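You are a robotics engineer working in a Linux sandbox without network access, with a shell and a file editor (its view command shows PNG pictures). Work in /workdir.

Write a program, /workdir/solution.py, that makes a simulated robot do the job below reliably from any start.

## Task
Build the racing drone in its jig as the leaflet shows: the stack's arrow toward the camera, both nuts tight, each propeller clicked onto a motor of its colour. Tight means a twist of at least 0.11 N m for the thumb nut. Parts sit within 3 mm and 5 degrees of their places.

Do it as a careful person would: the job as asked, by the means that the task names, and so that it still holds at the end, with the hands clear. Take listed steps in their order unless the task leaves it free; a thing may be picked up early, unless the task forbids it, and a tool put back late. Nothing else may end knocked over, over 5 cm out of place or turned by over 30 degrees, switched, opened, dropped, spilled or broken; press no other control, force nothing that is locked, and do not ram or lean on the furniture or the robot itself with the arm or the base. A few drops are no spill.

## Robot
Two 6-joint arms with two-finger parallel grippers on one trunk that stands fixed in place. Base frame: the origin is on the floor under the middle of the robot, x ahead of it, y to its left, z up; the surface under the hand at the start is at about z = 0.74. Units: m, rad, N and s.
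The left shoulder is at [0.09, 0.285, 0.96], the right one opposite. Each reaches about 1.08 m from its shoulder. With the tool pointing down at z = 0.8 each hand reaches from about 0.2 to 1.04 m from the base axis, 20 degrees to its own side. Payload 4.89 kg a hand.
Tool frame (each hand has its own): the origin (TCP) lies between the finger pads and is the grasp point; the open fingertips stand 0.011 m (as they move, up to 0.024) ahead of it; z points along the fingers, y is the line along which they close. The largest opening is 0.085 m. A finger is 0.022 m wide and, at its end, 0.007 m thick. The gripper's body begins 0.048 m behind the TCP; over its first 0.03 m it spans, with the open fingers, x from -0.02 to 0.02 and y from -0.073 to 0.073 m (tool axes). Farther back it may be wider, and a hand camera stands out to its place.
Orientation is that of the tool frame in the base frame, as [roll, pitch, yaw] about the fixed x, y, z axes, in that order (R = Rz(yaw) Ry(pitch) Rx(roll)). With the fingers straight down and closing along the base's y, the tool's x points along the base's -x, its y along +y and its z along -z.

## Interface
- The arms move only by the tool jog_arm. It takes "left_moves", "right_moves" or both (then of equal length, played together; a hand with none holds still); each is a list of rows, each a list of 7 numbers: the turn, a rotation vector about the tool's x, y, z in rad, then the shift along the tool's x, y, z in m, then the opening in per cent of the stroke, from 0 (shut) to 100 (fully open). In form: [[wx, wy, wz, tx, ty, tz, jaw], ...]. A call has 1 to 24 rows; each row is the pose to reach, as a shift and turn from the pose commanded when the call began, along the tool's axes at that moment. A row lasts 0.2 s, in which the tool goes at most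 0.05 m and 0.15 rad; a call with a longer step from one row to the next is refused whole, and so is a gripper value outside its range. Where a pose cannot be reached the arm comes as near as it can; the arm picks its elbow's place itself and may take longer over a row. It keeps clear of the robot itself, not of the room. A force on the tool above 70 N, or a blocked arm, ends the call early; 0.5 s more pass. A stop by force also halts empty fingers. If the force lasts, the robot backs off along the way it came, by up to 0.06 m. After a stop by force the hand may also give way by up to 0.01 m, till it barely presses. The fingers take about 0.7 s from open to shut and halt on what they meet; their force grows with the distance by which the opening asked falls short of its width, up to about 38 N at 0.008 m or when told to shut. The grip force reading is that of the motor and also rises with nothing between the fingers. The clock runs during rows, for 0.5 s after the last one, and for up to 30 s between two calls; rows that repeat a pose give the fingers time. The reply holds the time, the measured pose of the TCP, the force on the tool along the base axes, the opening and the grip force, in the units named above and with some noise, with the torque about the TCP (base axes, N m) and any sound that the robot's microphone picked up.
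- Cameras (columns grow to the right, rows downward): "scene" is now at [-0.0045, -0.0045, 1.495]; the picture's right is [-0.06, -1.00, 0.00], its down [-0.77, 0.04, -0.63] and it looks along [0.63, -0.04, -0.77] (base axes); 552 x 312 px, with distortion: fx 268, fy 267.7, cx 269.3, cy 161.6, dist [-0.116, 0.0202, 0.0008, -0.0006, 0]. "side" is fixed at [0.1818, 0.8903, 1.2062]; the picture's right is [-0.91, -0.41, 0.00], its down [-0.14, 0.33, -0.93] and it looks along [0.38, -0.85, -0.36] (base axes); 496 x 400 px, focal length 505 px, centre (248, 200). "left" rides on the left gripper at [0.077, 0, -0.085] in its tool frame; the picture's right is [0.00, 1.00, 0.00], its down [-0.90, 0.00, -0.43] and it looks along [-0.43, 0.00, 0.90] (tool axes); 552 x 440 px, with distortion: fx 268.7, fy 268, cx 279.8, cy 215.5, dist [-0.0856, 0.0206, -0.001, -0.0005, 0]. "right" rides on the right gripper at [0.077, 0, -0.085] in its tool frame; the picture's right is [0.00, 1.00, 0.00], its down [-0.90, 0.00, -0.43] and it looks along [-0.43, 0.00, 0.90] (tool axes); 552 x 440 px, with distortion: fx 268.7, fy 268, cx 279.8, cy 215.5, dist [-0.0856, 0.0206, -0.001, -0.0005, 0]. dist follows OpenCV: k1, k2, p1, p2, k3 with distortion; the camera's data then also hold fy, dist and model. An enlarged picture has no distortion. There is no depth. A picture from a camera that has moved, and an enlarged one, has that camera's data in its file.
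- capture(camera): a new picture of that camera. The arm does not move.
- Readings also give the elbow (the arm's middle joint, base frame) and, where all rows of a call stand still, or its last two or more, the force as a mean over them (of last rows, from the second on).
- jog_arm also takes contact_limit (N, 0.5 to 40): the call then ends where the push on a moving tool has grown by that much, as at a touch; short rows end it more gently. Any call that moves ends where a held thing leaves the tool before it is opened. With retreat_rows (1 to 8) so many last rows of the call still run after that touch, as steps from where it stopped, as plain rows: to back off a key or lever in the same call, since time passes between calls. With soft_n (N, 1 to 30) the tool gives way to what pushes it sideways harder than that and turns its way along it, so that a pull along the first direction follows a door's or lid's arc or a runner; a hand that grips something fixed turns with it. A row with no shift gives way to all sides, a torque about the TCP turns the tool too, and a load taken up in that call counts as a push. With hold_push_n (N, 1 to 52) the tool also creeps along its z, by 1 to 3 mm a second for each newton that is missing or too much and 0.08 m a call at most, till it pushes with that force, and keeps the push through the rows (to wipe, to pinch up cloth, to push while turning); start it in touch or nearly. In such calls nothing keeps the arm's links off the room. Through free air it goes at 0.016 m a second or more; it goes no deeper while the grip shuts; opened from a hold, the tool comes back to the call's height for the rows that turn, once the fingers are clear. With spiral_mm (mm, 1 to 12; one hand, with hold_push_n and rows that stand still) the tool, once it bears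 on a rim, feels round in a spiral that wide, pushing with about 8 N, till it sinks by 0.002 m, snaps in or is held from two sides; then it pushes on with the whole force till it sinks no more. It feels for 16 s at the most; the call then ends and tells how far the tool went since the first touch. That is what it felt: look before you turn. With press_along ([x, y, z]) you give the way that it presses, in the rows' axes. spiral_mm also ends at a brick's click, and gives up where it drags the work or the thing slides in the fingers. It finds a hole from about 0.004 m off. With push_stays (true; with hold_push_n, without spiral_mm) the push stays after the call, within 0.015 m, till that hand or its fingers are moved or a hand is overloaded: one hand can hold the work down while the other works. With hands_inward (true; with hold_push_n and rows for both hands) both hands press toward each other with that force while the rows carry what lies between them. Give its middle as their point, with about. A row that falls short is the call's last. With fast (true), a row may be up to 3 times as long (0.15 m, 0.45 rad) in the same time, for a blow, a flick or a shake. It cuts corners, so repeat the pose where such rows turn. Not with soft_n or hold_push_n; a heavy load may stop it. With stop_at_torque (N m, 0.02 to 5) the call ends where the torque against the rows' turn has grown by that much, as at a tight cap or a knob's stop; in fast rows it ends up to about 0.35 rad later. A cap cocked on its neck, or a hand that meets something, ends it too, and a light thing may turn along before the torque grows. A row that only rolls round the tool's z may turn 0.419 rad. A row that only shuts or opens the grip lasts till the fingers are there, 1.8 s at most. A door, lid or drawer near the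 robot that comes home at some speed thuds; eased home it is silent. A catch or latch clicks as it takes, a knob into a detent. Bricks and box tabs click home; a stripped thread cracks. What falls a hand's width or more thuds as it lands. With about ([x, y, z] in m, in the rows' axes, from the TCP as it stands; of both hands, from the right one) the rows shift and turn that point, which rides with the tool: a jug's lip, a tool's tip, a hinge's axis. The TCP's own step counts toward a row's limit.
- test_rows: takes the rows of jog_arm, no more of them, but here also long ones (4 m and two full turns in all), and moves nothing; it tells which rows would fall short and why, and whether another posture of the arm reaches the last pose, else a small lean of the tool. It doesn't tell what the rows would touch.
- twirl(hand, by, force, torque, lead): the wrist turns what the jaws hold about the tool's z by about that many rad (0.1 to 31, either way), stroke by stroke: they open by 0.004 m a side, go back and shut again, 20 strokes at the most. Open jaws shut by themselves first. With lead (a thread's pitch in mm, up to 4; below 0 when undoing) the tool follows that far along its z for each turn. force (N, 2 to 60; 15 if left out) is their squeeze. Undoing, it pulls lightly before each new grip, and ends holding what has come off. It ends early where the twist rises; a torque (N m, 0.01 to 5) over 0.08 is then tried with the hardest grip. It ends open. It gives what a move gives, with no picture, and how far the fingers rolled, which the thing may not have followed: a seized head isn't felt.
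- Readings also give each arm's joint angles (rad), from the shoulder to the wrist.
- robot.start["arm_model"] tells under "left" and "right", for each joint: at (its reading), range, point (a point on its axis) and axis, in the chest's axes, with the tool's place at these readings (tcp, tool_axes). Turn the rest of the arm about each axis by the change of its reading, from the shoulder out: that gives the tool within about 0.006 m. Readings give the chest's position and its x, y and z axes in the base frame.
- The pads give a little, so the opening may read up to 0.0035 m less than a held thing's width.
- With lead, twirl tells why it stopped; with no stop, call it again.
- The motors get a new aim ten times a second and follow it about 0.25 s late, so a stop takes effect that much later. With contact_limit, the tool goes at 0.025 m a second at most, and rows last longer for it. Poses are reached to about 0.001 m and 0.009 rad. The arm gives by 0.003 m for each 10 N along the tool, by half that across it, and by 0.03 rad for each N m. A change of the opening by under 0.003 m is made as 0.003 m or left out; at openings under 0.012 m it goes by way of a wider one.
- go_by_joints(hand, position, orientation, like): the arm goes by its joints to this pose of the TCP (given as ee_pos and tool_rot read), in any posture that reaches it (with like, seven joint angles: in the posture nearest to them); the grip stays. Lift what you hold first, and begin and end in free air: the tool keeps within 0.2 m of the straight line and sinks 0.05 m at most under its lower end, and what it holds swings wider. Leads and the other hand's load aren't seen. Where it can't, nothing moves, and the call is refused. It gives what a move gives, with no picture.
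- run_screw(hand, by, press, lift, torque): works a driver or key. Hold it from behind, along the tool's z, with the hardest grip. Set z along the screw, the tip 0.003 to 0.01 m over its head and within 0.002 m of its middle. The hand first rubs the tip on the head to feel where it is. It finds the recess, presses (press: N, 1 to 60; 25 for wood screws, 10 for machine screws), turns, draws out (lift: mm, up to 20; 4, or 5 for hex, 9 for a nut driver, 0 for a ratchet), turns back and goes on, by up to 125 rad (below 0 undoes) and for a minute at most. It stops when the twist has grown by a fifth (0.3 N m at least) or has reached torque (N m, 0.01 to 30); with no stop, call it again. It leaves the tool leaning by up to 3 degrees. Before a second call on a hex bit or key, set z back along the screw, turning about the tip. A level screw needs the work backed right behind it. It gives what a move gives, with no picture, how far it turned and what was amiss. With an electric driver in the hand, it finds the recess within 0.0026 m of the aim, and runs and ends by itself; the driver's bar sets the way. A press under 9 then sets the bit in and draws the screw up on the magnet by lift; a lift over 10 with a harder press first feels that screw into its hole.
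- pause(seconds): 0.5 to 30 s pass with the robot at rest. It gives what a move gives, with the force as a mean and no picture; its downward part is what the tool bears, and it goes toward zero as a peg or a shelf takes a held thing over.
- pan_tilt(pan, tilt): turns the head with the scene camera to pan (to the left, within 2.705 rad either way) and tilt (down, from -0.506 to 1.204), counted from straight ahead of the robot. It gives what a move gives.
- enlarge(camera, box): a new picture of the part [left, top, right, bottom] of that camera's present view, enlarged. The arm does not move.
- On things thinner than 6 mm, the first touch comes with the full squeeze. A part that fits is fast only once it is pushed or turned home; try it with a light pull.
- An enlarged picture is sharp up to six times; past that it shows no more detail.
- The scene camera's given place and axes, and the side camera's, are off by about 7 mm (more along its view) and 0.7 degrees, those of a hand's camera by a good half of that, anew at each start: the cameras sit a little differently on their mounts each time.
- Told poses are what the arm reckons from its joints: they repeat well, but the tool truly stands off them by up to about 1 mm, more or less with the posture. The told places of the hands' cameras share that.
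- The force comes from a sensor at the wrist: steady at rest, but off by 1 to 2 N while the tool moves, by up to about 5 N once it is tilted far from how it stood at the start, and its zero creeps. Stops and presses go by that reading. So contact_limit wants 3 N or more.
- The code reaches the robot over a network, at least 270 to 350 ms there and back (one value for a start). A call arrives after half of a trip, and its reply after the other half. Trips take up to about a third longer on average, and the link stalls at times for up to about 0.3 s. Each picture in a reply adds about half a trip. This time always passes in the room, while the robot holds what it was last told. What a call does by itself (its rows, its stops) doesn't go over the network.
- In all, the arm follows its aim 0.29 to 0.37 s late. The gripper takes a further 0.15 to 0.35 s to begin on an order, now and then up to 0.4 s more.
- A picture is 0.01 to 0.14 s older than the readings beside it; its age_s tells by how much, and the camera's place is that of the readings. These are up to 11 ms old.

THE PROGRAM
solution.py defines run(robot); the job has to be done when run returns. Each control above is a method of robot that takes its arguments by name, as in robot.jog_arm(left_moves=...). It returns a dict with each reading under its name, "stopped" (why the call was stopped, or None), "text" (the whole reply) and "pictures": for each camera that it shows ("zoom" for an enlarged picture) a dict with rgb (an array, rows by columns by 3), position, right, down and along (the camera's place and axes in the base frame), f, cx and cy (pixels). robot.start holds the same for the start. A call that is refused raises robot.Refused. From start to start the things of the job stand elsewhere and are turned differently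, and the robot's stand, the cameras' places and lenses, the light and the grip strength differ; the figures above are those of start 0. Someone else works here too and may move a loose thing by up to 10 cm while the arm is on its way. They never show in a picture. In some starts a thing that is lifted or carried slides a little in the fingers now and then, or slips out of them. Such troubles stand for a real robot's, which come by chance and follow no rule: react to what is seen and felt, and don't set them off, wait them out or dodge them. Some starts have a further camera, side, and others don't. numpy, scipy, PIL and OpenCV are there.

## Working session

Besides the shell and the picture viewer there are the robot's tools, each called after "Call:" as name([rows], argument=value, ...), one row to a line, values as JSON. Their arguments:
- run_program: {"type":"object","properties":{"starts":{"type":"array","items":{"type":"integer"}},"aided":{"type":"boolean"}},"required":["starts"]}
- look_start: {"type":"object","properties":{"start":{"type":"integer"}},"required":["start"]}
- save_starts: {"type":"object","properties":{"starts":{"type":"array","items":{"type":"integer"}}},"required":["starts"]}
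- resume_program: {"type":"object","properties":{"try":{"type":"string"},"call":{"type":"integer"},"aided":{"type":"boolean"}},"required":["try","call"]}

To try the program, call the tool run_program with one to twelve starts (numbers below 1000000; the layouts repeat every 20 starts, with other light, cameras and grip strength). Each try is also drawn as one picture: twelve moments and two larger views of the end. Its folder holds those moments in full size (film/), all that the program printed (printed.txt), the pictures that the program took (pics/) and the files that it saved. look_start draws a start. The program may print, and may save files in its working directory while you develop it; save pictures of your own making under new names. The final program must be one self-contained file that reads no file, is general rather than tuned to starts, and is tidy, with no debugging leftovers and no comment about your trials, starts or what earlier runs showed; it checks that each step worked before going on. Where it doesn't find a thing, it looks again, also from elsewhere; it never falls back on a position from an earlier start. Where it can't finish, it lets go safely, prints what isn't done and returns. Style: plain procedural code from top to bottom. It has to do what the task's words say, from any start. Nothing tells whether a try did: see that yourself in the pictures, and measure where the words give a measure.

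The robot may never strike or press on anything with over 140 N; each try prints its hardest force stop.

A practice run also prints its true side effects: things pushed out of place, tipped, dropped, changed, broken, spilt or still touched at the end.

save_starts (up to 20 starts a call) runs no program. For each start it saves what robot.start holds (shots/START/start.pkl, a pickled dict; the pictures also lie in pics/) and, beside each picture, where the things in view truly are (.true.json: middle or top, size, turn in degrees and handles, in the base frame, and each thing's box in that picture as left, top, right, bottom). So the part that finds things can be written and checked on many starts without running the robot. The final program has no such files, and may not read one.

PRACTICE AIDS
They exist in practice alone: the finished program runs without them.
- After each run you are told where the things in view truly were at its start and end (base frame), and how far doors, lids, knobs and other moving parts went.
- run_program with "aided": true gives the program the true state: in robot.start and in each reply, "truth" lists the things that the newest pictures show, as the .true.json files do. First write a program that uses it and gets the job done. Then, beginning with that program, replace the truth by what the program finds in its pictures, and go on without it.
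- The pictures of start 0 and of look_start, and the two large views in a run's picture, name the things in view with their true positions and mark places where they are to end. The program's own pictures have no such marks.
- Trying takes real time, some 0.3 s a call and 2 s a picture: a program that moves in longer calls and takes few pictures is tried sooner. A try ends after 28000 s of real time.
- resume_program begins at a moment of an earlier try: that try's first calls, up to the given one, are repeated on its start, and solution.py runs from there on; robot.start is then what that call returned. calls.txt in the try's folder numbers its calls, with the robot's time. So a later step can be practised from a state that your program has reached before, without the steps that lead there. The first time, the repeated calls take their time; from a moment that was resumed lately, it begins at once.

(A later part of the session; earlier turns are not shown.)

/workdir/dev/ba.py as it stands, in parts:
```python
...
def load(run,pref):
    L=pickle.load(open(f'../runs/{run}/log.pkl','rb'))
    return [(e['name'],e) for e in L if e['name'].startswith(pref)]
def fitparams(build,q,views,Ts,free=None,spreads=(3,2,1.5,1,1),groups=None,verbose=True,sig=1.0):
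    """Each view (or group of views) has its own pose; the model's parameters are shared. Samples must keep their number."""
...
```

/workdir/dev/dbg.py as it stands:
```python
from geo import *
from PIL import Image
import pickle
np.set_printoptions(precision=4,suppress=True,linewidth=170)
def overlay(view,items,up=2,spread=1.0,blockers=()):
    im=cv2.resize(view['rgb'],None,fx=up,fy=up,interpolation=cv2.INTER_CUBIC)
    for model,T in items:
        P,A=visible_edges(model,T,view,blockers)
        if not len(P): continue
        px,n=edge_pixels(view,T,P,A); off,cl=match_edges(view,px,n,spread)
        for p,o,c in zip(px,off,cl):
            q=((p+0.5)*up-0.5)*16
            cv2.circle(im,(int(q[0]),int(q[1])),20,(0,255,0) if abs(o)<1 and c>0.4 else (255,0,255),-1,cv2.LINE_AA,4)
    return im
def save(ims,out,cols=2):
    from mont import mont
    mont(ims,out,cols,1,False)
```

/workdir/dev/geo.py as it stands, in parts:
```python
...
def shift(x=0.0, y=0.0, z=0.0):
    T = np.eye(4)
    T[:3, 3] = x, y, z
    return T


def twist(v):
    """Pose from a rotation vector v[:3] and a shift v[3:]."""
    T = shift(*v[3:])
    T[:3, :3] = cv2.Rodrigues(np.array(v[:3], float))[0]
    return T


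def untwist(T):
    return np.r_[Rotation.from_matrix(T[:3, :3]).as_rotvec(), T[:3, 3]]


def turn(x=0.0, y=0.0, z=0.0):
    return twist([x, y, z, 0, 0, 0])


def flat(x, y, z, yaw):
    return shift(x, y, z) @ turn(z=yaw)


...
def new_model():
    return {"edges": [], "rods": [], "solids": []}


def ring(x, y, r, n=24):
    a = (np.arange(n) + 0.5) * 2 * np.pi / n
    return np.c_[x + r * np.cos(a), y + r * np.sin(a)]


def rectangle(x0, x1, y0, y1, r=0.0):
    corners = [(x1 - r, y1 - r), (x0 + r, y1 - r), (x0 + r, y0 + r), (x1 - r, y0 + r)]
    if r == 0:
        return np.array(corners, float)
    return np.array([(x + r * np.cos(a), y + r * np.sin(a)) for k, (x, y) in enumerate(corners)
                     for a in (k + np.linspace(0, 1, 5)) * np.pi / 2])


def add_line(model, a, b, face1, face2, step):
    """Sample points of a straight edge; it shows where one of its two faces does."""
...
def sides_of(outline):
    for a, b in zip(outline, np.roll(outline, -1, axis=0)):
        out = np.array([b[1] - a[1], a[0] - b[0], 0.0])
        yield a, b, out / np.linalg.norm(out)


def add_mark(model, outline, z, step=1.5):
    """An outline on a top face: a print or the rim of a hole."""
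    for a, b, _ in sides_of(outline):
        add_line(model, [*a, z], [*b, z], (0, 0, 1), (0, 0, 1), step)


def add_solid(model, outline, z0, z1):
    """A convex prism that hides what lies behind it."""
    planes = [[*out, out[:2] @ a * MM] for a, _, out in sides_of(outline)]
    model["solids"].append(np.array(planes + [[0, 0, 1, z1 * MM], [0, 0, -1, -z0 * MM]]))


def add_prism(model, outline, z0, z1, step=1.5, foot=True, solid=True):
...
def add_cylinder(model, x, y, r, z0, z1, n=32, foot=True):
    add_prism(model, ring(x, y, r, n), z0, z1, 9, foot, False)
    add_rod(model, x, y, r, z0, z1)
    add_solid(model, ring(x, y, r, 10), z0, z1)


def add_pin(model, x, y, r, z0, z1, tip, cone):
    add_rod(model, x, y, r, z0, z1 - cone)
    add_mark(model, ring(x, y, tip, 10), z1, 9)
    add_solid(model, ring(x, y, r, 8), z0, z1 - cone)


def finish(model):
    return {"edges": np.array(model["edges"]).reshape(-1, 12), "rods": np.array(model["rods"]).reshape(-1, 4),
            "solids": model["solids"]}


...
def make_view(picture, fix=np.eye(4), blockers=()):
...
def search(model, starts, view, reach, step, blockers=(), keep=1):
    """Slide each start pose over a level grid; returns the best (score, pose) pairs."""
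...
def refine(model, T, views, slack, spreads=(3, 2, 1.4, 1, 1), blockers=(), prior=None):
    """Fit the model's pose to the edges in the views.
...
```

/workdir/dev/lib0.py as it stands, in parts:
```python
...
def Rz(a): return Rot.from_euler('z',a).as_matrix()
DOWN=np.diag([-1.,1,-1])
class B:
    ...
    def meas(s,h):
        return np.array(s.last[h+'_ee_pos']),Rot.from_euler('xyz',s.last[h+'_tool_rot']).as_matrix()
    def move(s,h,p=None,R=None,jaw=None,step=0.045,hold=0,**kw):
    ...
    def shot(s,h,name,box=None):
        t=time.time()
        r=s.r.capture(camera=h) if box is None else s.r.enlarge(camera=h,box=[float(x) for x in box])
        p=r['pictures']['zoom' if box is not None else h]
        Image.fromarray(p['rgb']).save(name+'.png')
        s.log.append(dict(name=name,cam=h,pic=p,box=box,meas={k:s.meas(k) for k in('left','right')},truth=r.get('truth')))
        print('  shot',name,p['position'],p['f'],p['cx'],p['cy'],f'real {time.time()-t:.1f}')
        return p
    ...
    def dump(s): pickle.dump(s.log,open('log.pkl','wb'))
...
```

View /tmp/a.png

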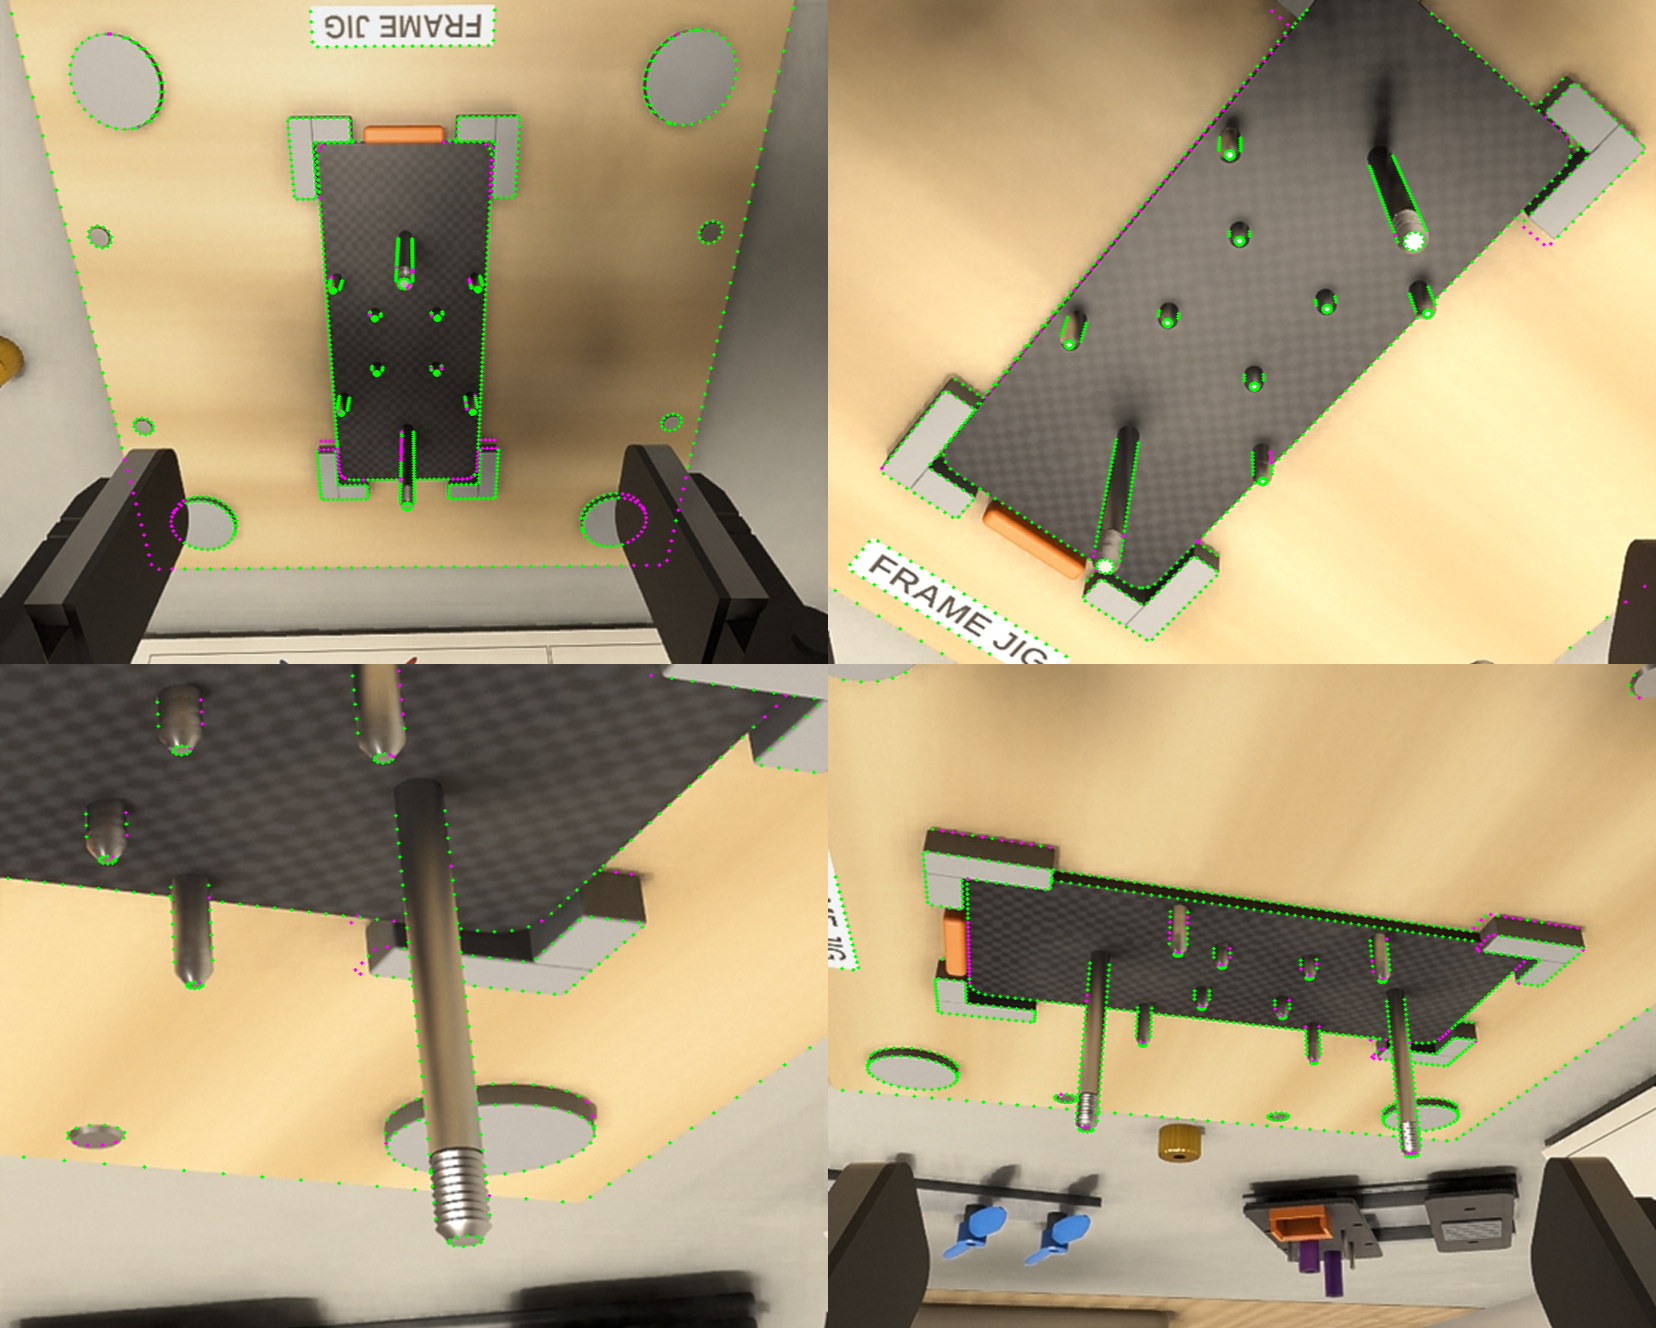

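```bash
cd /workdir/dev; cat > m2.py <<'E'
from ba import *
views,Ts,q=pickle.load(open('/tmp/m1.pkl','rb'))
def he(idx,fixflat=False):
    def res(x):
        E=twist(x[:6]); J=twist(x[6:]); r=[]
        for i in idx:
            v=views[i]; obs=inv(v['told'])@Ts[i]
            d=untwist(inv(J)@v['told']@E@obs); r+=list(d*[50,50,100,1000,1000,1000])
        if fixflat: r+=[x[6]*1e4,x[7]*1e4,x[8]*0]
        return np.array(r)
    s=least_squares(res,np.r_[np.zeros(6),0,0,0,0.575,0.015,0.752],x_scale=1e-3)
    print('E',s.x[:6]*1e3,'J',s.x[6:]*1e3); 
    return s.x
x=he(range(15))
E=twist(x[:6])
for v,T in zip(views,Ts): print((untwist(v['told']@E@inv(v['told'])@T)-x[6:])*1e3)
he([0,2,4,6,8,10]); he([0,2,8,6],True); he([0,4,8,12],True)
E
python3 m2.py
```

```text
E [ 6.5088 -0.0583  7.9462  2.4502 -1.0986  0.3938] J [ -0.7163  -0.7801  -0.004  578.049   14.609  752.1847]
[-0.7087  0.0803 -0.1091 -0.4244 -0.0517 -0.0835]
[-0.3973 -0.4481 -0.2047 -0.2592  0.0043 -0.2021]
[-0.4154  0.6898  0.1044  0.0337 -0.0183  0.0075]
[ 0.1085  0.0745  0.0149  0.006  -0.0587 -0.0392]
[0.2297 0.1121 0.3022 0.1438 0.0651 0.2063]
[0.3744 0.0796 0.2405 0.134  0.043  0.1038]
[-0.8318  0.3729 -0.2842 -0.0393 -0.1103  0.2248]
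[-0.2233 -0.3284 -0.3761 -0.0184 -0.0708  0.2186]
[ 0.0324  0.0681  0.1366  0.2383  0.0149 -0.2407]
[ 0.4458 -1.9268 -0.16    0.2871  0.0919 -0.4345]
[ 1.5199  0.78    0.0839 -0.2111  0.0533 -0.2006]
[-1.1249 -0.6895  0.0758 -0.1231  0.0059 -0.0432]
[ 0.1228  0.2537 -0.213   0.104   0.0513  0.1742]
[ 0.1091  0.5688  0.1506  0.0868 -0.0515  0.1776]
[0.7578 0.3142 0.2382 0.0418 0.0317 0.131 ]
E [ 6.9593 -0.6664  9.8119  2.6027 -1.1296  0.9271] J [ -0.6098  -0.3705  -1.8962 578.0284  14.5983 751.631 ]
E [ 7.3343 -1.132  11.7898  2.7722 -0.9628  0.8413] J [ -0.0001   0.      -3.9506 578.073   14.5998 751.7272]
E [ 6.4236  1.3013  6.2836  2.1936 -0.8327  0.1384] J [ -0.0001  -0.       2.0833 578.0849  14.6822 752.5554]
```

```bash
cd /workdir/dev; cat >> pm.py <<'E'
def arm(q):
    m=new_model()
    half=[(q['x0'],q['w0']-1),(q['x0']+1,q['w0']),(q['x1'],q['w0']),(q['x2'],q['w1']),(q['x3'],q['w1']),(q['x4'],q['w2']),(q['x5'],q['w2']),(q['x6'],q['w3'])]
    add_prism(m,np.array([(x,-y) for x,y in half]+half[::-1]),0,q['t'],1.5,solid=False)
    add_solid(m,rectangle(q['x0'],120,-q['w1'],q['w1']),0,q['t']); add_solid(m,ring(128,0,14,8),0,q['t'])
    add_prism(m,rectangle(q['tx0'],q['tx1'],-q['tw'],q['tw']),0,q['th'],foot=False)
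    for x in (q['ha'],q['hb']): add_mark(m,ring(x,0,q['hr'],16),q['t'],9)
    add_cylinder(m,q['mx'],0,q['mr'],q['mz0'],q['mz1'],40)
    add_cylinder(m,q['mx'],0,q['cr'],q['mz1'],q['cz'],20,foot=False)
    add_pin(m,q['mx'],0,q['sr'],q['cz'],q['sz'],q['stip'],2)
    return m
ARM=dict(x0=10.5,w0=7.5,x1=44,x2=55.6,w1=6,x3=105.3,x4=118.5,w2=14,x5=135,x6=142,w3=6,t=6,tx0=72,tx1=86,tw=6.3,th=8,ha=16,hb=35,hr=2.4,mx=128,mr=14.5,mz0=8,mz1=22,cr=5.7,cz=24,sr=2.5,sz=33,stip=1.3)
def stack(q):
    m=new_model()
    o=rectangle(-q['a'],q['a'],-q['a'],q['a'],q['r'])
    add_prism(m,o,q['z2'],q['z3']); add_prism(m,o,q['z0'],q['z1'])
    for sx in(-1,1):
        for sy in(-1,1):
            add_cylinder(m,sx*q['g'],sy*q['g'],q['gr'],q['z3'],q['gz'],16,foot=False)
            add_mark(m,ring(sx*q['g'],sy*q['g'],q['hr'],12),q['gz'],9)
    half=[(q['a0'],q['aw']),(q['a1'],q['aw']),(q['a1'],q['ah'])]
    add_mark(m,np.array([(x,-y) for x,y in half]+[(q['a2'],0)]+half[::-1]),q['z3'])
    add_prism(m,rectangle(q['c0'],q['c1'],-q['cw'],q['cw']),q['z3'],q['cz'],foot=False)
    return m
STACK=dict(a=19.5,r=3,z0=0.01,z1=1.6,z2=8.4,z3=10,g=15.25,gr=3.5,gz=11.5,hr=1.9,a0=-4,a1=7,a2=17,aw=2.7,ah=7.5,c0=-17,c1=-7,cw=5,cz=11)
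def cam(q):
    m=new_model()
    add_prism(m,rectangle(-q['a'],q['a'],-q['w'],q['w']),0,q['h'])
    for sx in(-1,1):
        for sy in(-1,1): add_line(m,[sx*q['a'],sy*q['w'],0],[sx*q['a'],sy*q['w'],q['h']],(sx,0,0),(0,sy,0),1.5)
    for x in (q['l0'],q['l1']):
        o=ring(0,q['lz'],q['lr'],24)
        for a,b,out in sides_of(o):
            add_line(m,[x,*a],[x,*b],(1 if x==q['l1'] else -1,0,0),(0,out[0],out[1]),9)
    return m
CAM=dict(a=9,w=11,h=22,l0=12.3,l1=17.5,lr=6.8,lz=14)
def nut(q):
    m=new_model(); add_cylinder(m,0,0,q['r'],0,q['h'],40); add_mark(m,ring(0,0,q['hr'],20),q['h'],9); return m
NUT=dict(r=8.8,h=12,hr=2.7)
def mid(q):
    m=new_model()
    add_prism(m,rectangle(q['x0'],q['x1'],-q['w'],q['w'],q['r']),0,q['t'],2)
    for sx in(-1,1):
        add_cylinder(m,sx*q['st'],0,q['sr'],q['t'],q['sz'],24); add_mark(m,ring(sx*q['st'],0,q['shr'],16),q['sz'],9)
        for sy in(-1,1):
            add_mark(m,ring(sx*D*q['p2'],sy*D*q['p2'],q['hr'],12),q['t'],9)
            add_pin(m,sx*q['g'],sy*q['g'],q['gr'],q['t'],q['gz'],q['gtip'],2)
    for sy in(-1,1):
        ys=sorted([sy*q['cy0'],sy*q['cy1']])
        add_prism(m,rectangle(q['cx0'],q['cx1'],*ys),q['t'],q['cz'])
    add_prism(m,rectangle(q['bx0'],q['bx1'],-q['by'],q['by']),q['t'],q['bz'],foot=False)
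    add_prism(m,rectangle(q['fx0'],q['fx1'],-q['by'],q['by']),q['t'],q['fz'],foot=False)
    return m
MID=dict(x0=-72,x1=66,w=29,r=5,t=3,st=40,sr=5,sz=29,shr=2.75,p2=35,hr=2.6,g=15.25,gr=1.5,gz=18,gtip=0.7,cy0=12.5,cy1=13.5,cx0=-68,cx1=-48,cz=15,bx0=-47.5,bx1=-46.5,by=13.5,bz=15,fx0=-69.5,fx1=-68.5,fz=9)
def top(q):
    m=new_model()
    add_prism(m,rectangle(q['x0'],q['x1'],-q['w'],q['w'],q['r']),0,q['t'],2)
    for sx in(-1,1): add_mark(m,ring(sx*q['st'],0,q['hr'],16),q['t'],9)
    add_prism(m,rectangle(q['px0'],q['px1'],-q['pw'],q['pw']),q['t'],q['pz'],2,foot=False)
    return m
TOP=dict(x0=-69,x1=63,w=22,r=7,t=3,st=40,hr=3,px0=-19,px1=19,pw=16,pz=4.5)
def prop(q):
    m=new_model(); add_cylinder(m,0,0,q['r'],0,q['h'],40); add_mark(m,ring(0,0,q['hr'],20),q['h'],9); return m
PROP=dict(r=7.5,h=10,hr=2.8)
E
cat > m3.py <<'E'
from ba import *
import pm,sys
FIX={'left':twist(np.array([6.5088,-0.0583,7.9462,2.4502,-1.0986,0.3938])*1e-3),'right':np.eye(4)}
def go(pref,build,q,T0,free=None,skip=(),shared=True,reach=0.008,show=None,zs=(0,)):
    E=[(n,e) for n,e in load('005_start16',pref) if not any(s in n for s in skip)]
    M=finish(build(q)); views=[];Ts=[]
    for n,e in E:
        v=make_view(e['pic'],FIX[e['cam']])
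        s=search(M,[T0@turn(z=a)@shift(z=z) for a in(-.02,0,.02) for z in zs],v,reach,0.0004)[0]
        T,sh,c=refine(M,s[1],[v],[.01]*3+[.003]*3,(6,4,3,2,1.4,1))
        print(n,round(s[0],2),round(sh,2),c,untwist(T)); views.append(v); Ts.append(T)
    if shared: q,Ts=fitparams(build,q,views,Ts[:1],free,spreads=(8,6,4,3,2,1.5),groups=[0]*len(views)); Ts=Ts*len(views)
    q,Ts=fitparams(build,q,views,Ts,free,spreads=(5,4,3,2,1.5,1),sig=0.5)
    for (n,e),T in zip(E,Ts): print(n,untwist(T))
    M=finish(build(q))
    return [overlay(views[i],[(M,Ts[i])],1) for i in (show or range(len(views)))]
r=np.radians
if sys.argv[1]=='a':
  ims=go('arm_',pm.arm,pm.ARM,flat(0.604,0.225,0.74,r(180))@shift(-0.0765),show=(0,1,2,5))
  ims+=go('stack_',pm.stack,pm.STACK,flat(0.537,0.351,0.74,r(10)),show=(0,2))
  ims+=go('cam_',pm.cam,pm.CAM,flat(0.411,0.306,0.74,r(19))@shift(-0.005),show=(0,1))
  ims+=go('nut_',pm.nut,pm.NUT,flat(0.371,0.247,0.74,0),show=(1,))
else:
  ims=go('mid_',pm.mid,pm.MID,flat(0.695,-0.268,0.752,r(-61))@shift(0.003),[k for k in pm.MID if k!='st'],shared=False,show=(0,1,3,5),zs=(-.003,0,.003))
  ims+=go('top_',pm.top,pm.TOP,flat(0.771,-0.229,0.752,r(-61))@shift(0.003),[k for k in pm.TOP if k!='st'],shared=False,zs=(-.003,0,.003))
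  ims+=go('prop_',pm.prop,pm.PROP,flat(0.417,-0.264,0.756,0),['h','hr'],shared=False,show=(1,3))
save(ims,'/tmp/a.png',3)
E
time python3 m3.py a
```

```text
arm_-90_60_2.6 0.58 0.69 426 [-0.0018  0.014  -3.1397  0.6808  0.2254  0.74  ]
arm_-90_60_m 0.42 0.46 204 [ 0.0012  0.0057 -3.1247  0.6805  0.226   0.7396]
arm_-90_60_r 0.71 0.93 152 [ 0.0019 -0.0044 -3.1371  0.6816  0.2232  0.7387]
arm_-90_26_2.6 0.58 0.78 412 [ 0.0066  0.0062 -3.1364  0.6812  0.2255  0.7401]
arm_0_26_2.6 0.59 0.82 315 [ 0.0205 -0.0041 -3.1368  0.6823  0.2257  0.7388]
arm_0_0_2.6 0.52 0.74 306 [ 0.0052 -0.01   -3.1362  0.6808  0.2256  0.7412]
arm_0_0_m 0.52 0.76 143 [ 0.0088 -0.0032 -3.1377  0.6794  0.2255  0.735 ]
arm_0_0_r 0.57 0.96 113 [ 0.0106  0.0007 -3.1374  0.6816  0.2254  0.7381]
hit 0.8283720930232558 rms 0.5662514488512856
x0=10.48(0.12), w0=7.40(0.01), x1=43.89(0.19), x2=55.80(0.19), w1=5.89(0.01), x3=105.67(0.12), x4=118.60(0.13), w2=13.77(0.02), x5=133.08(0.13), x6=143.91(0.12), w3=4.29(0.05), t=6.66(0.01), tx0=71.91(0.12), tx1=85.85(0.12), tw=5.92(0.02), th=8.20(0.04), ha=15.86(0.12), hb=34.86(0.12), hr=2.32(0.01), mx=127.99(0.12), mr=14.00(0.00), mz0=9.67(0.02), mz1=23.25(0.02), cr=5.60(0.01), cz=25.81(0.02), sr=2.50(0.01), sz=33.78(0.02), stip=1.39(0.01)
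hit 0.8842203548085901 rms 0.44859880787695855
x0=10.45(0.11), w0=7.39(0.01), x1=43.87(0.14), x2=55.78(0.14), w1=5.91(0.01), x3=105.85(0.08), x4=118.83(0.09), w2=13.87(0.03), x5=132.97(0.10), x6=143.81(0.10), w3=4.26(0.07), t=6.66(0.02), tx0=71.94(0.07), tx1=85.79(0.07), tw=5.95(0.03), th=8.15(0.04), ha=15.84(0.10), hb=34.86(0.08), hr=2.29(0.01), mx=127.93(0.08), mr=13.96(0.02), mz0=9.61(0.03), mz1=23.20(0.04), cr=5.59(0.01), cz=25.78(0.04), sr=2.49(0.01), sz=33.76(0.05), stip=1.39(0.01)
arm_-90_60_2.6 [-0.0005 -0.0027 -3.1379  0.6808  0.2255  0.7394]
arm_-90_60_m [-0.0018 -0.0016 -3.1389  0.6808  0.2254  0.7393]
arm_-90_60_r [ 0.0002 -0.0048 -3.1388  0.6807  0.2258  0.7396]
arm_-90_26_2.6 [-0.0098 -0.0136 -3.1402  0.6812  0.2253  0.7391]
arm_0_26_2.6 [-0.0065 -0.0029 -3.1382  0.6808  0.2257  0.7397]
arm_0_0_2.6 [ 0.0011 -0.0205 -3.1371  0.6809  0.2254  0.7396]
arm_0_0_m [-0.0016  0.0023  3.1387  0.6812  0.2247  0.7406]
arm_0_0_r [-0.003  -0.0119 -3.1374  0.6809  0.2254  0.7394]
stack_0_0_5.5 0.68 0.84 284 [-0.0039  0.0048  0.1776  0.5378  0.3511  0.7411]
stack_0_60_5.5 0.6 0.66 400 [-0.0016 -0.0014  0.1773  0.5384  0.3515  0.7405]
stack_-80_60_5.5 0.63 0.81 380 [0.0002 0.0004 0.1774 0.5378 0.3513 0.7407]
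stack_-80_26_5.5 0.67 0.79 378 [-0.0038  0.0007  0.1773  0.5377  0.351   0.7407]
hit 0.616815988973122 rms 0.6465440628383313
a=19.49(0.00), r=2.71(0.03), z0=0.01(0.16), z1=2.58(0.16), z2=8.19(0.16), z3=9.84(0.16), g=15.26(0.00), gr=3.46(0.01), gz=11.07(0.16), hr=1.90(0.01), a0=-4.05(0.02), a1=6.95(0.02), a2=17.12(0.03), aw=3.05(0.01), ah=8.12(0.03), c0=-17.00(0.01), c1=-7.11(0.02), cw=5.13(0.01), cz=10.82(0.16)
hit 0.8847481021394065 rms 0.42937350519875195
a=19.50(0.10), r=2.93(0.03), z0=0.13(0.09), z1=2.56(0.09), z2=8.12(0.08), z3=9.71(0.08), g=15.23(0.08), gr=3.45(0.02), gz=11.14(0.08), hr=1.90(0.01), a0=-4.05(0.03), a1=6.95(0.04), a2=17.12(0.09), aw=3.04(0.02), ah=8.12(0.05), c0=-17.03(0.09), c1=-7.20(0.04), cw=5.00(0.03), cz=10.86(0.08)
stack_0_0_5.5 [-0.0108  0.0115  0.1776  0.5378  0.351   0.7415]
stack_0_60_5.5 [-0.0002 -0.0006  0.1778  0.5378  0.3515  0.7411]
stack_-80_60_5.5 [-0.0004 -0.      0.1774  0.5378  0.3514  0.741 ]
stack_-80_26_5.5 [-0.0002  0.0002  0.1775  0.5376  0.3512  0.7413]
cam_0_0_5.5 0.58 0.71 76 [-0.0002  0.0015  0.3405  0.4068  0.3044  0.7412]
cam_0_60_5.5 0.64 0.9 143 [-0.0046 -0.0079  0.3378  0.407   0.304   0.7403]
cam_-80_60_5.5 0.65 0.84 143 [-0.0038 -0.0079  0.3381  0.4072  0.3043  0.7405]
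cam_-80_26_5.5 0.55 0.67 89 [0.     0.0033 0.339  0.4068 0.3041 0.741 ]
hit 0.5797752808988764 rms 0.7469243377955087
a=9.04(0.01), w=11.01(0.01), h=21.34(0.04), l0=12.19(0.02), l1=18.20(0.02), lr=6.87(0.03), lz=13.52(0.05)
hit 0.9235955056179775 rms 0.33272237786936965
a=8.96(0.05), w=10.92(0.06), h=21.61(0.12), l0=12.12(0.07), l1=17.96(0.10), lr=7.01(0.05), lz=13.53(0.09)
cam_0_0_5.5 [-0.005   0.0261  0.3392  0.4063  0.3043  0.7427]
cam_0_60_5.5 [-0.0045 -0.0019  0.3373  0.4058  0.304   0.7417]
cam_-80_60_5.5 [-0.0044 -0.0024  0.3366  0.406   0.3044  0.7418]
cam_-80_26_5.5 [-0.0046  0.02    0.339   0.4063  0.304   0.7427]
nut_0_0_5.5 0.46 0.45 93 [ 0.0023 -0.0029  0.      0.3726  0.2467  0.7412]
nut_0_60_5.5 0.44 0.49 93 [-0.0085 -0.0022  0.      0.3719  0.2459  0.7401]
nut_-80_60_5.5 0.51 0.42 90 [0.0001 0.0056 0.02   0.3715 0.2464 0.7404]
nut_-80_26_5.5 0.56 0.38 89 [-0.0004  0.0007 -0.02    0.3706  0.2461  0.7363]
hit 0.44808743169398907 rms 0.798498852562345
r=8.58(0.01), h=12.57(0.02), hr=2.88(0.01)
hit 0.6103542234332425 rms 0.7054615474079975
r=8.96(0.12), h=12.25(0.16), hr=3.03(0.04)
nut_0_0_5.5 [-0.0748 -0.0128  2.4396  0.3701  0.2464  0.7376]
nut_0_60_5.5 [-0.0376  0.0312  3.0224  0.3715  0.2474  0.7392]
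nut_-80_60_5.5 [-0.0453  0.0441 -1.7654  0.3732  0.2461  0.7351]
nut_-80_26_5.5 [-0.0444 -0.0483  2.1494  0.3695  0.246   0.7317]
real	0m25.182s
user	0m24.304s
sys	0m0.508s
```

View /tmp/a.png

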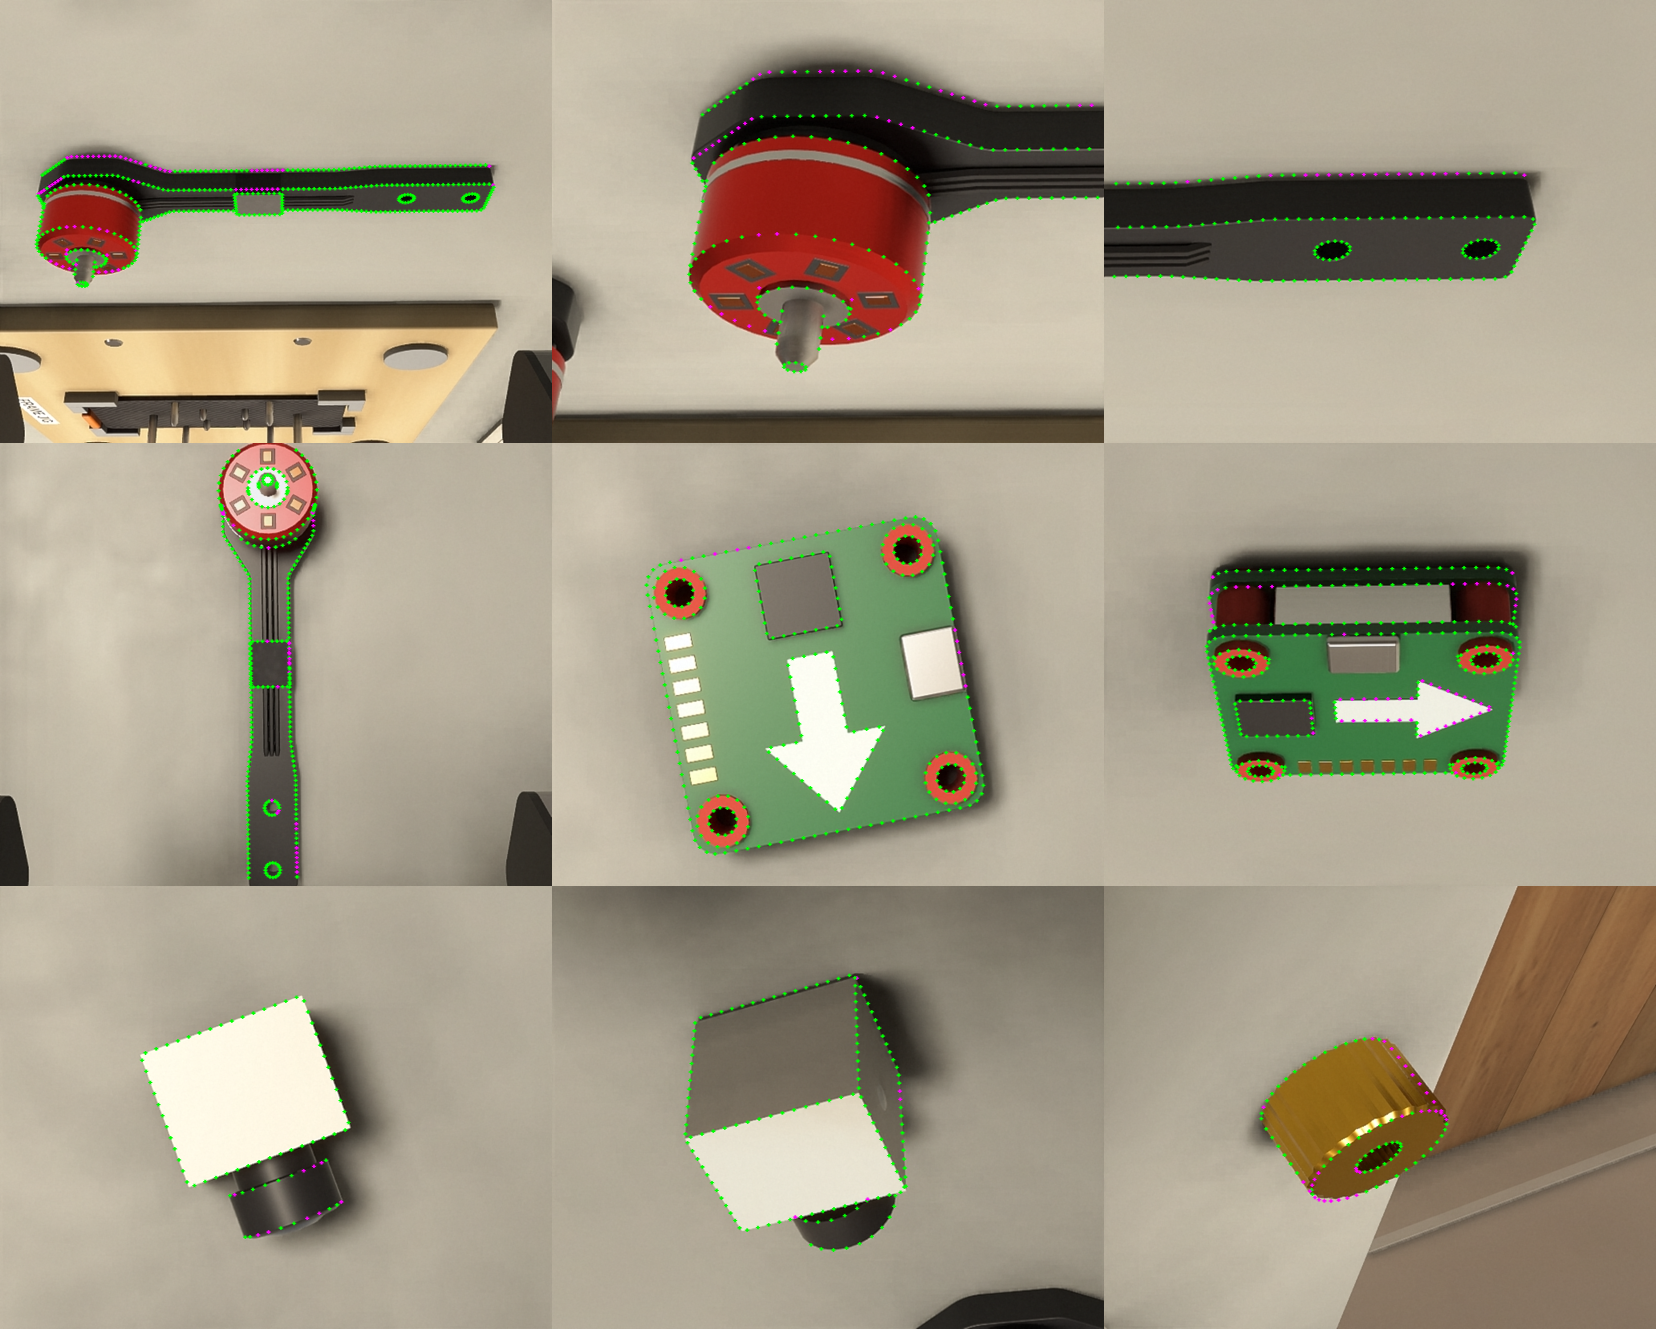

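```bash
cd /workdir/dev; time python3 m3.py b
```

```text
mid_0_0_2.6 0.48 0.6 562 [ 0.0025  0.0008 -1.0588  0.6976 -0.2673  0.7535]
mid_0_0_f 0.41 0.45 302 [-0.0009 -0.0081 -1.0594  0.6977 -0.2677  0.7535]
mid_0_26_2.6 0.39 0.57 743 [-0.0017  0.0033 -1.0577  0.6971 -0.2673  0.7532]
mid_0_26_f 0.39 0.37 395 [ 0.0032 -0.0026 -1.0495  0.6968 -0.2674  0.754 ]
mid_90_26_2.6 0.43 0.65 627 [-0.0032 -0.0004 -1.0592  0.6932 -0.2712  0.7533]
mid_90_26_f 0.43 0.44 324 [ 0.0036 -0.0033 -1.0592  0.6932 -0.2712  0.7533]
mid_50_60_2.6 0.43 0.72 670 [ 0.0025 -0.0011 -1.0586  0.6938 -0.2691  0.753 ]
mid_50_60_f 0.42 0.45 359 [ 0.0031  0.0006 -1.0471  0.6937 -0.2696  0.7534]
hit 0.8682649530400396 rms 0.3998124955221275
x0=-72.00(0.02), x1=65.93(0.02), w=29.00(0.01), r=5.00(0.04), t=2.77(0.02), sr=5.51(0.00), sz=28.90(0.02), shr=2.91(0.01), p2=34.97(0.01), hr=2.98(0.01), g=15.24(0.01), gr=1.48(0.01), gz=18.90(0.03), gtip=0.64(0.01), cy0=12.57(0.01), cy1=14.03(0.01), cx0=-68.87(0.03), cx1=-47.45(0.02), cz=13.92(0.02), bx0=-47.40(0.01), bx1=-47.40(0.01), by=14.00(0.02), bz=13.96(0.03), fx0=-69.83(0.02), fx1=-68.45(0.02), fz=9.24(0.03)
mid_0_0_2.6 [ 0.0007 -0.0039 -1.0591  0.6976 -0.2673  0.7534]
mid_0_0_f [ 0.0009 -0.0047 -1.0594  0.6976 -0.2674  0.7535]
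mid_0_26_2.6 [ 0.0019 -0.0025 -1.0588  0.697  -0.2672  0.7534]
mid_0_26_f [ 0.0036  0.0003 -1.0577  0.6969 -0.2672  0.7533]
mid_90_26_2.6 [-0.0003  0.0024 -1.059   0.6932 -0.2712  0.7534]
mid_90_26_f [ 0.0009  0.0028 -1.0585  0.6933 -0.2712  0.7534]
mid_50_60_2.6 [ 0.0039  0.0005 -1.0574  0.6937 -0.2692  0.7533]
mid_50_60_f [ 0.0042  0.0016 -1.0559  0.6939 -0.269   0.7532]
top_0_0_2.6 0.46 0.71 266 [ 0.0023 -0.0006 -1.0586  0.7712 -0.2254  0.7515]
top_30_26_2.6 0.44 0.84 328 [-0.0033 -0.0001 -1.0599  0.7694 -0.2257  0.752 ]
top_90_55_2.6 0.47 0.64 345 [ 0.0002  0.0082 -1.0549  0.769  -0.231   0.7516]
hit 0.8903088391906283 rms 0.4552467722862427
x0=-67.13(0.08), x1=65.23(0.07), w=22.10(0.02), r=7.09(0.08), t=0.23(0.04), hr=2.52(0.03), px0=-18.86(0.06), px1=18.68(0.05), pw=15.60(0.02), pz=3.15(0.05)
top_0_0_2.6 [-0.0397 -0.016  -1.0566  0.7716 -0.2258  0.7546]
top_30_26_2.6 [ 0.0199 -0.0394 -1.0682  0.7691 -0.2262  0.7547]
top_90_55_2.6 [ 0.0141 -0.0132 -1.0619  0.7672 -0.2312  0.7557]
prop_0_0_2.6 0.62 1.0 60 [-0.0001  0.0001 -0.02    0.4178 -0.2607  0.7492]
prop_0_0_6 0.62 0.67 60 [-0.0002  0.0001 -0.02    0.4178 -0.2608  0.747 ]
prop_0_62_2.6 0.59 0.97 91 [ 0.0007 -0.0033  0.02    0.4181 -0.2609  0.7558]
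prop_0_62_6 0.57 0.58 91 [ 0.0018 -0.     -0.02    0.4181 -0.2609  0.7559]
prop_70_55_2.6 0.6 0.97 92 [ 0.0009 -0.0038 -0.02    0.4183 -0.2609  0.7559]
prop_70_55_6 0.58 0.64 92 [ 0.0026 -0.0002 -0.02    0.4182 -0.2609  0.756 ]
hit 0.8556701030927835 rms 0.3838559114114657
h=9.79(0.03), hr=2.96(0.01)
prop_0_0_2.6 [ 0.0136 -0.1331 -0.0241  0.4192 -0.2606  0.7468]
prop_0_0_6 [ 0.0173  0.025  -0.0203  0.4175 -0.2606  0.7468]
prop_0_62_2.6 [-0.0101 -0.0099  1.495   0.4175 -0.261   0.7565]
prop_0_62_6 [ 0.0107 -0.0114 -1.2443  0.4175 -0.261   0.7566]
prop_70_55_2.6 [-0.0062 -0.0123  1.2032  0.4177 -0.2609  0.7565]
prop_70_55_6 [ 0.0136 -0.01   -1.7566  0.4175 -0.261   0.7567]
real	0m17.811s
user	0m17.676s
sys	0m1.268s
```

View /tmp/a.png

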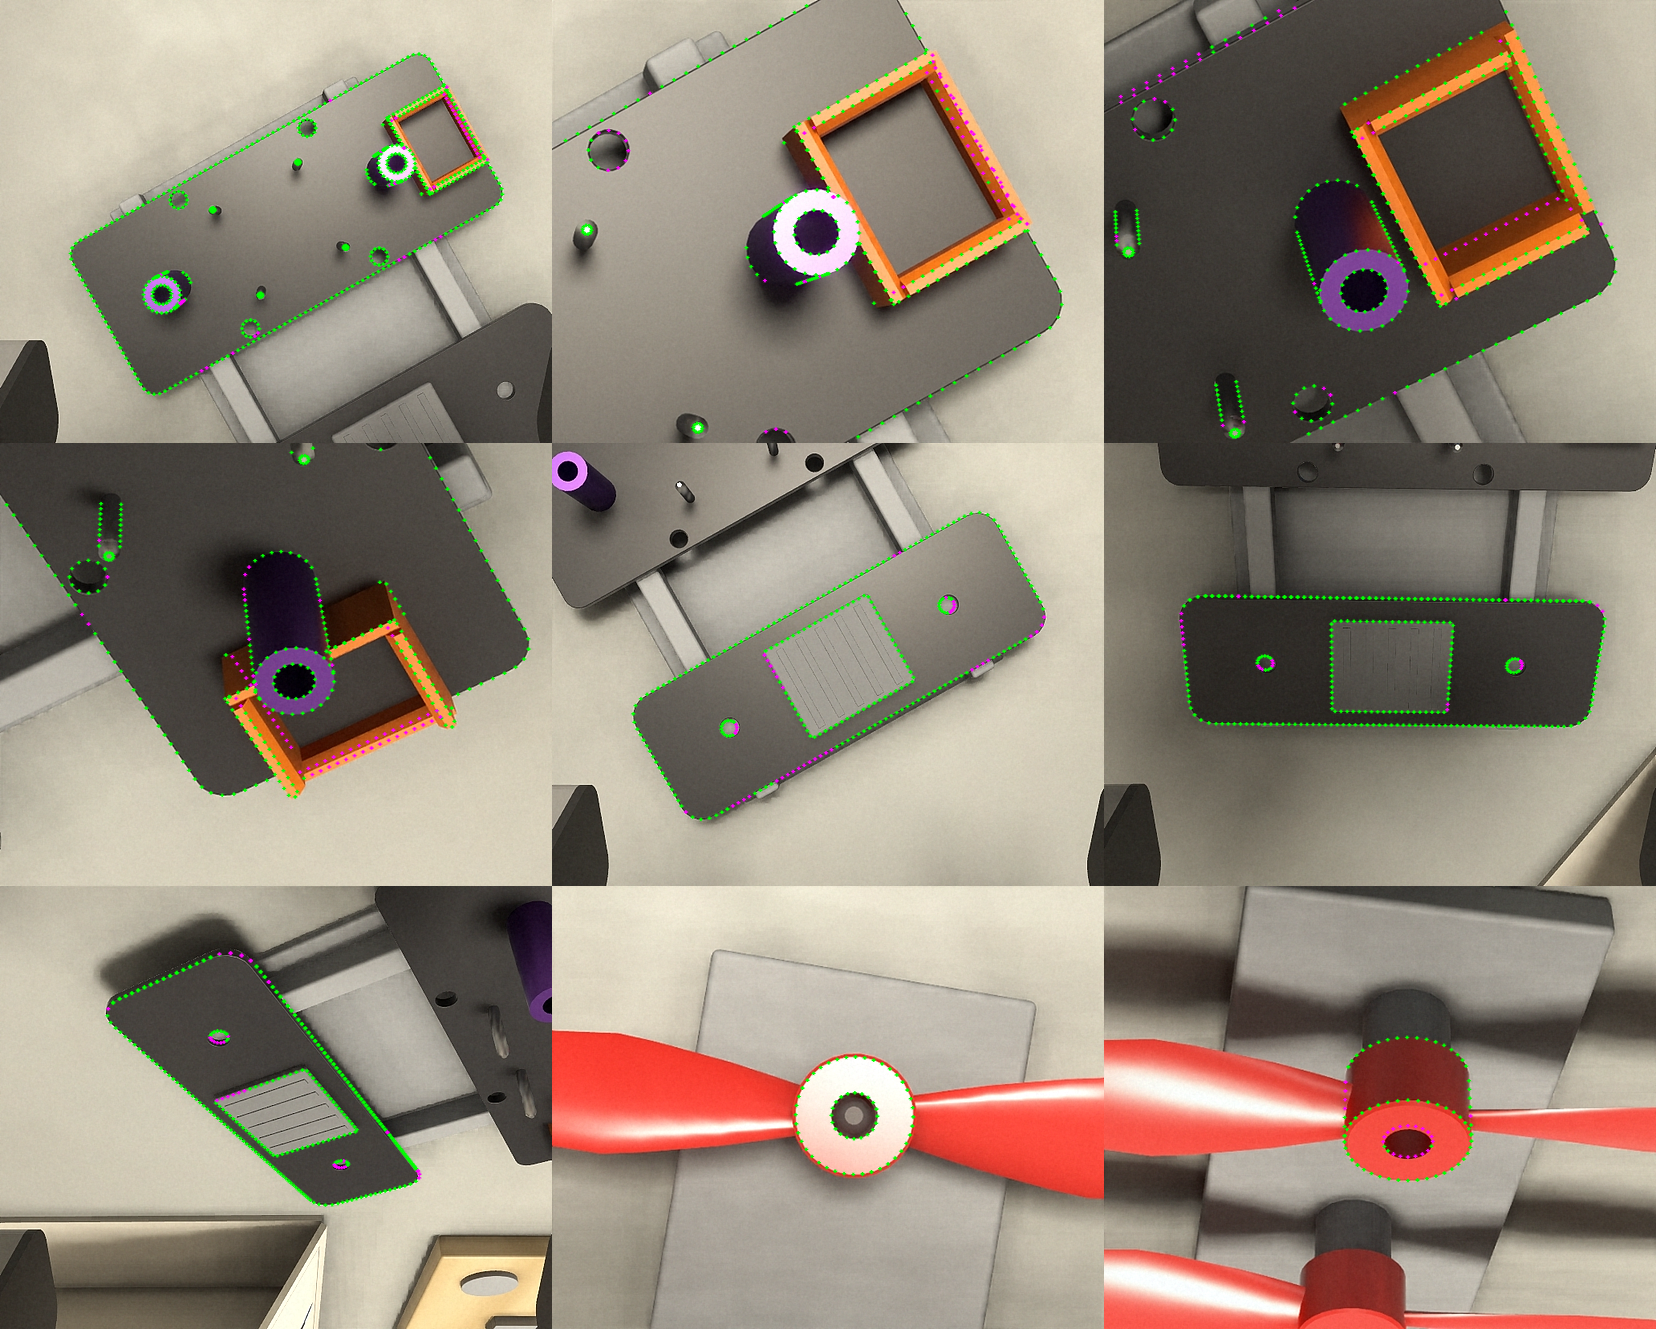

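```bash
cd /workdir/dev; cat > e3.py <<'E'
def run(robot):
    b=B(robot)
    h='left'
    def rel(rows,**kw):
        r=robot.jog_arm(left_moves=[[float(x) for x in q] for q in rows],**kw); b.last=r
        print(f"   t={r['t']} pos {r['left_ee_pos']} rot {r['left_tool_rot']} F {r['left_ft_force']} M {r['left_moment']} open {r['left_opening']} g {r['left_gripper_force']} stop {r['stopped']}")
        return r
    def pause(s):
        r=robot.pause(seconds=s); b.last=r
        print(f"   pause t={r['t']} pos {r['left_ee_pos']} rot {r['left_tool_rot']} F {r['left_ft_force']}")
    P=np.array([0.53,0.25,0.80])
    b.move(h,P+[0,0,0.05],DOWN); b.move(h,P,DOWN)
    pause(0.5); pause(1.0)
    for d in (0.2,0.2,0.2,0.2,-0.2,-0.2,-0.2,-0.2,-0.5,1.0):
        b.move(h,b.cmd[h][0]+[d*1e-3,0,0])
    for d in (0.3,0.3,0.3,-0.3,-0.3,-0.3):
        b.move(h,b.cmd[h][0]+[0,d*1e-3,0])
    for d in (3,3,3,-3,-3,-3):
        b.move(h,None,Rz(d*1e-3)@b.cmd[h][1])
    for k in range(5):
        b.move(h,b.cmd[h][0]+[0,0,-0.004])
    P=np.array([0.53,0.27,0.78])
    for jaw in (100,70,45,25,0):
        b.move(h,P,Rz(0)@DOWN,jaw=jaw,hold=4)
        b.shot(h,f'finger_{jaw}')
        b.shot(h,f'fingerz_{jaw}',[140,190,416,410])
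        if jaw in (100,45,0):
            r=rel([[0,0,0,0,0,0.04*k/4,jaw] for k in range(1,5)],contact_limit=4)
            print(r['text'][:400] if jaw==100 else '')
            pause(0.5)
            z=b.meas(h)[0][2]
            rel([[0,0,0,0,0,-0.001,jaw]]*3)
            rel([[0,0,0,0,0,-0.001,jaw]]*3)
            rel([[0,0,0,0,0,-0.005,jaw]])
            b.cmd[h]=b.meas(h)
    b.dump()
E
cat lib0.py e3.py > ../solution.py
```

```text
(no output)
```

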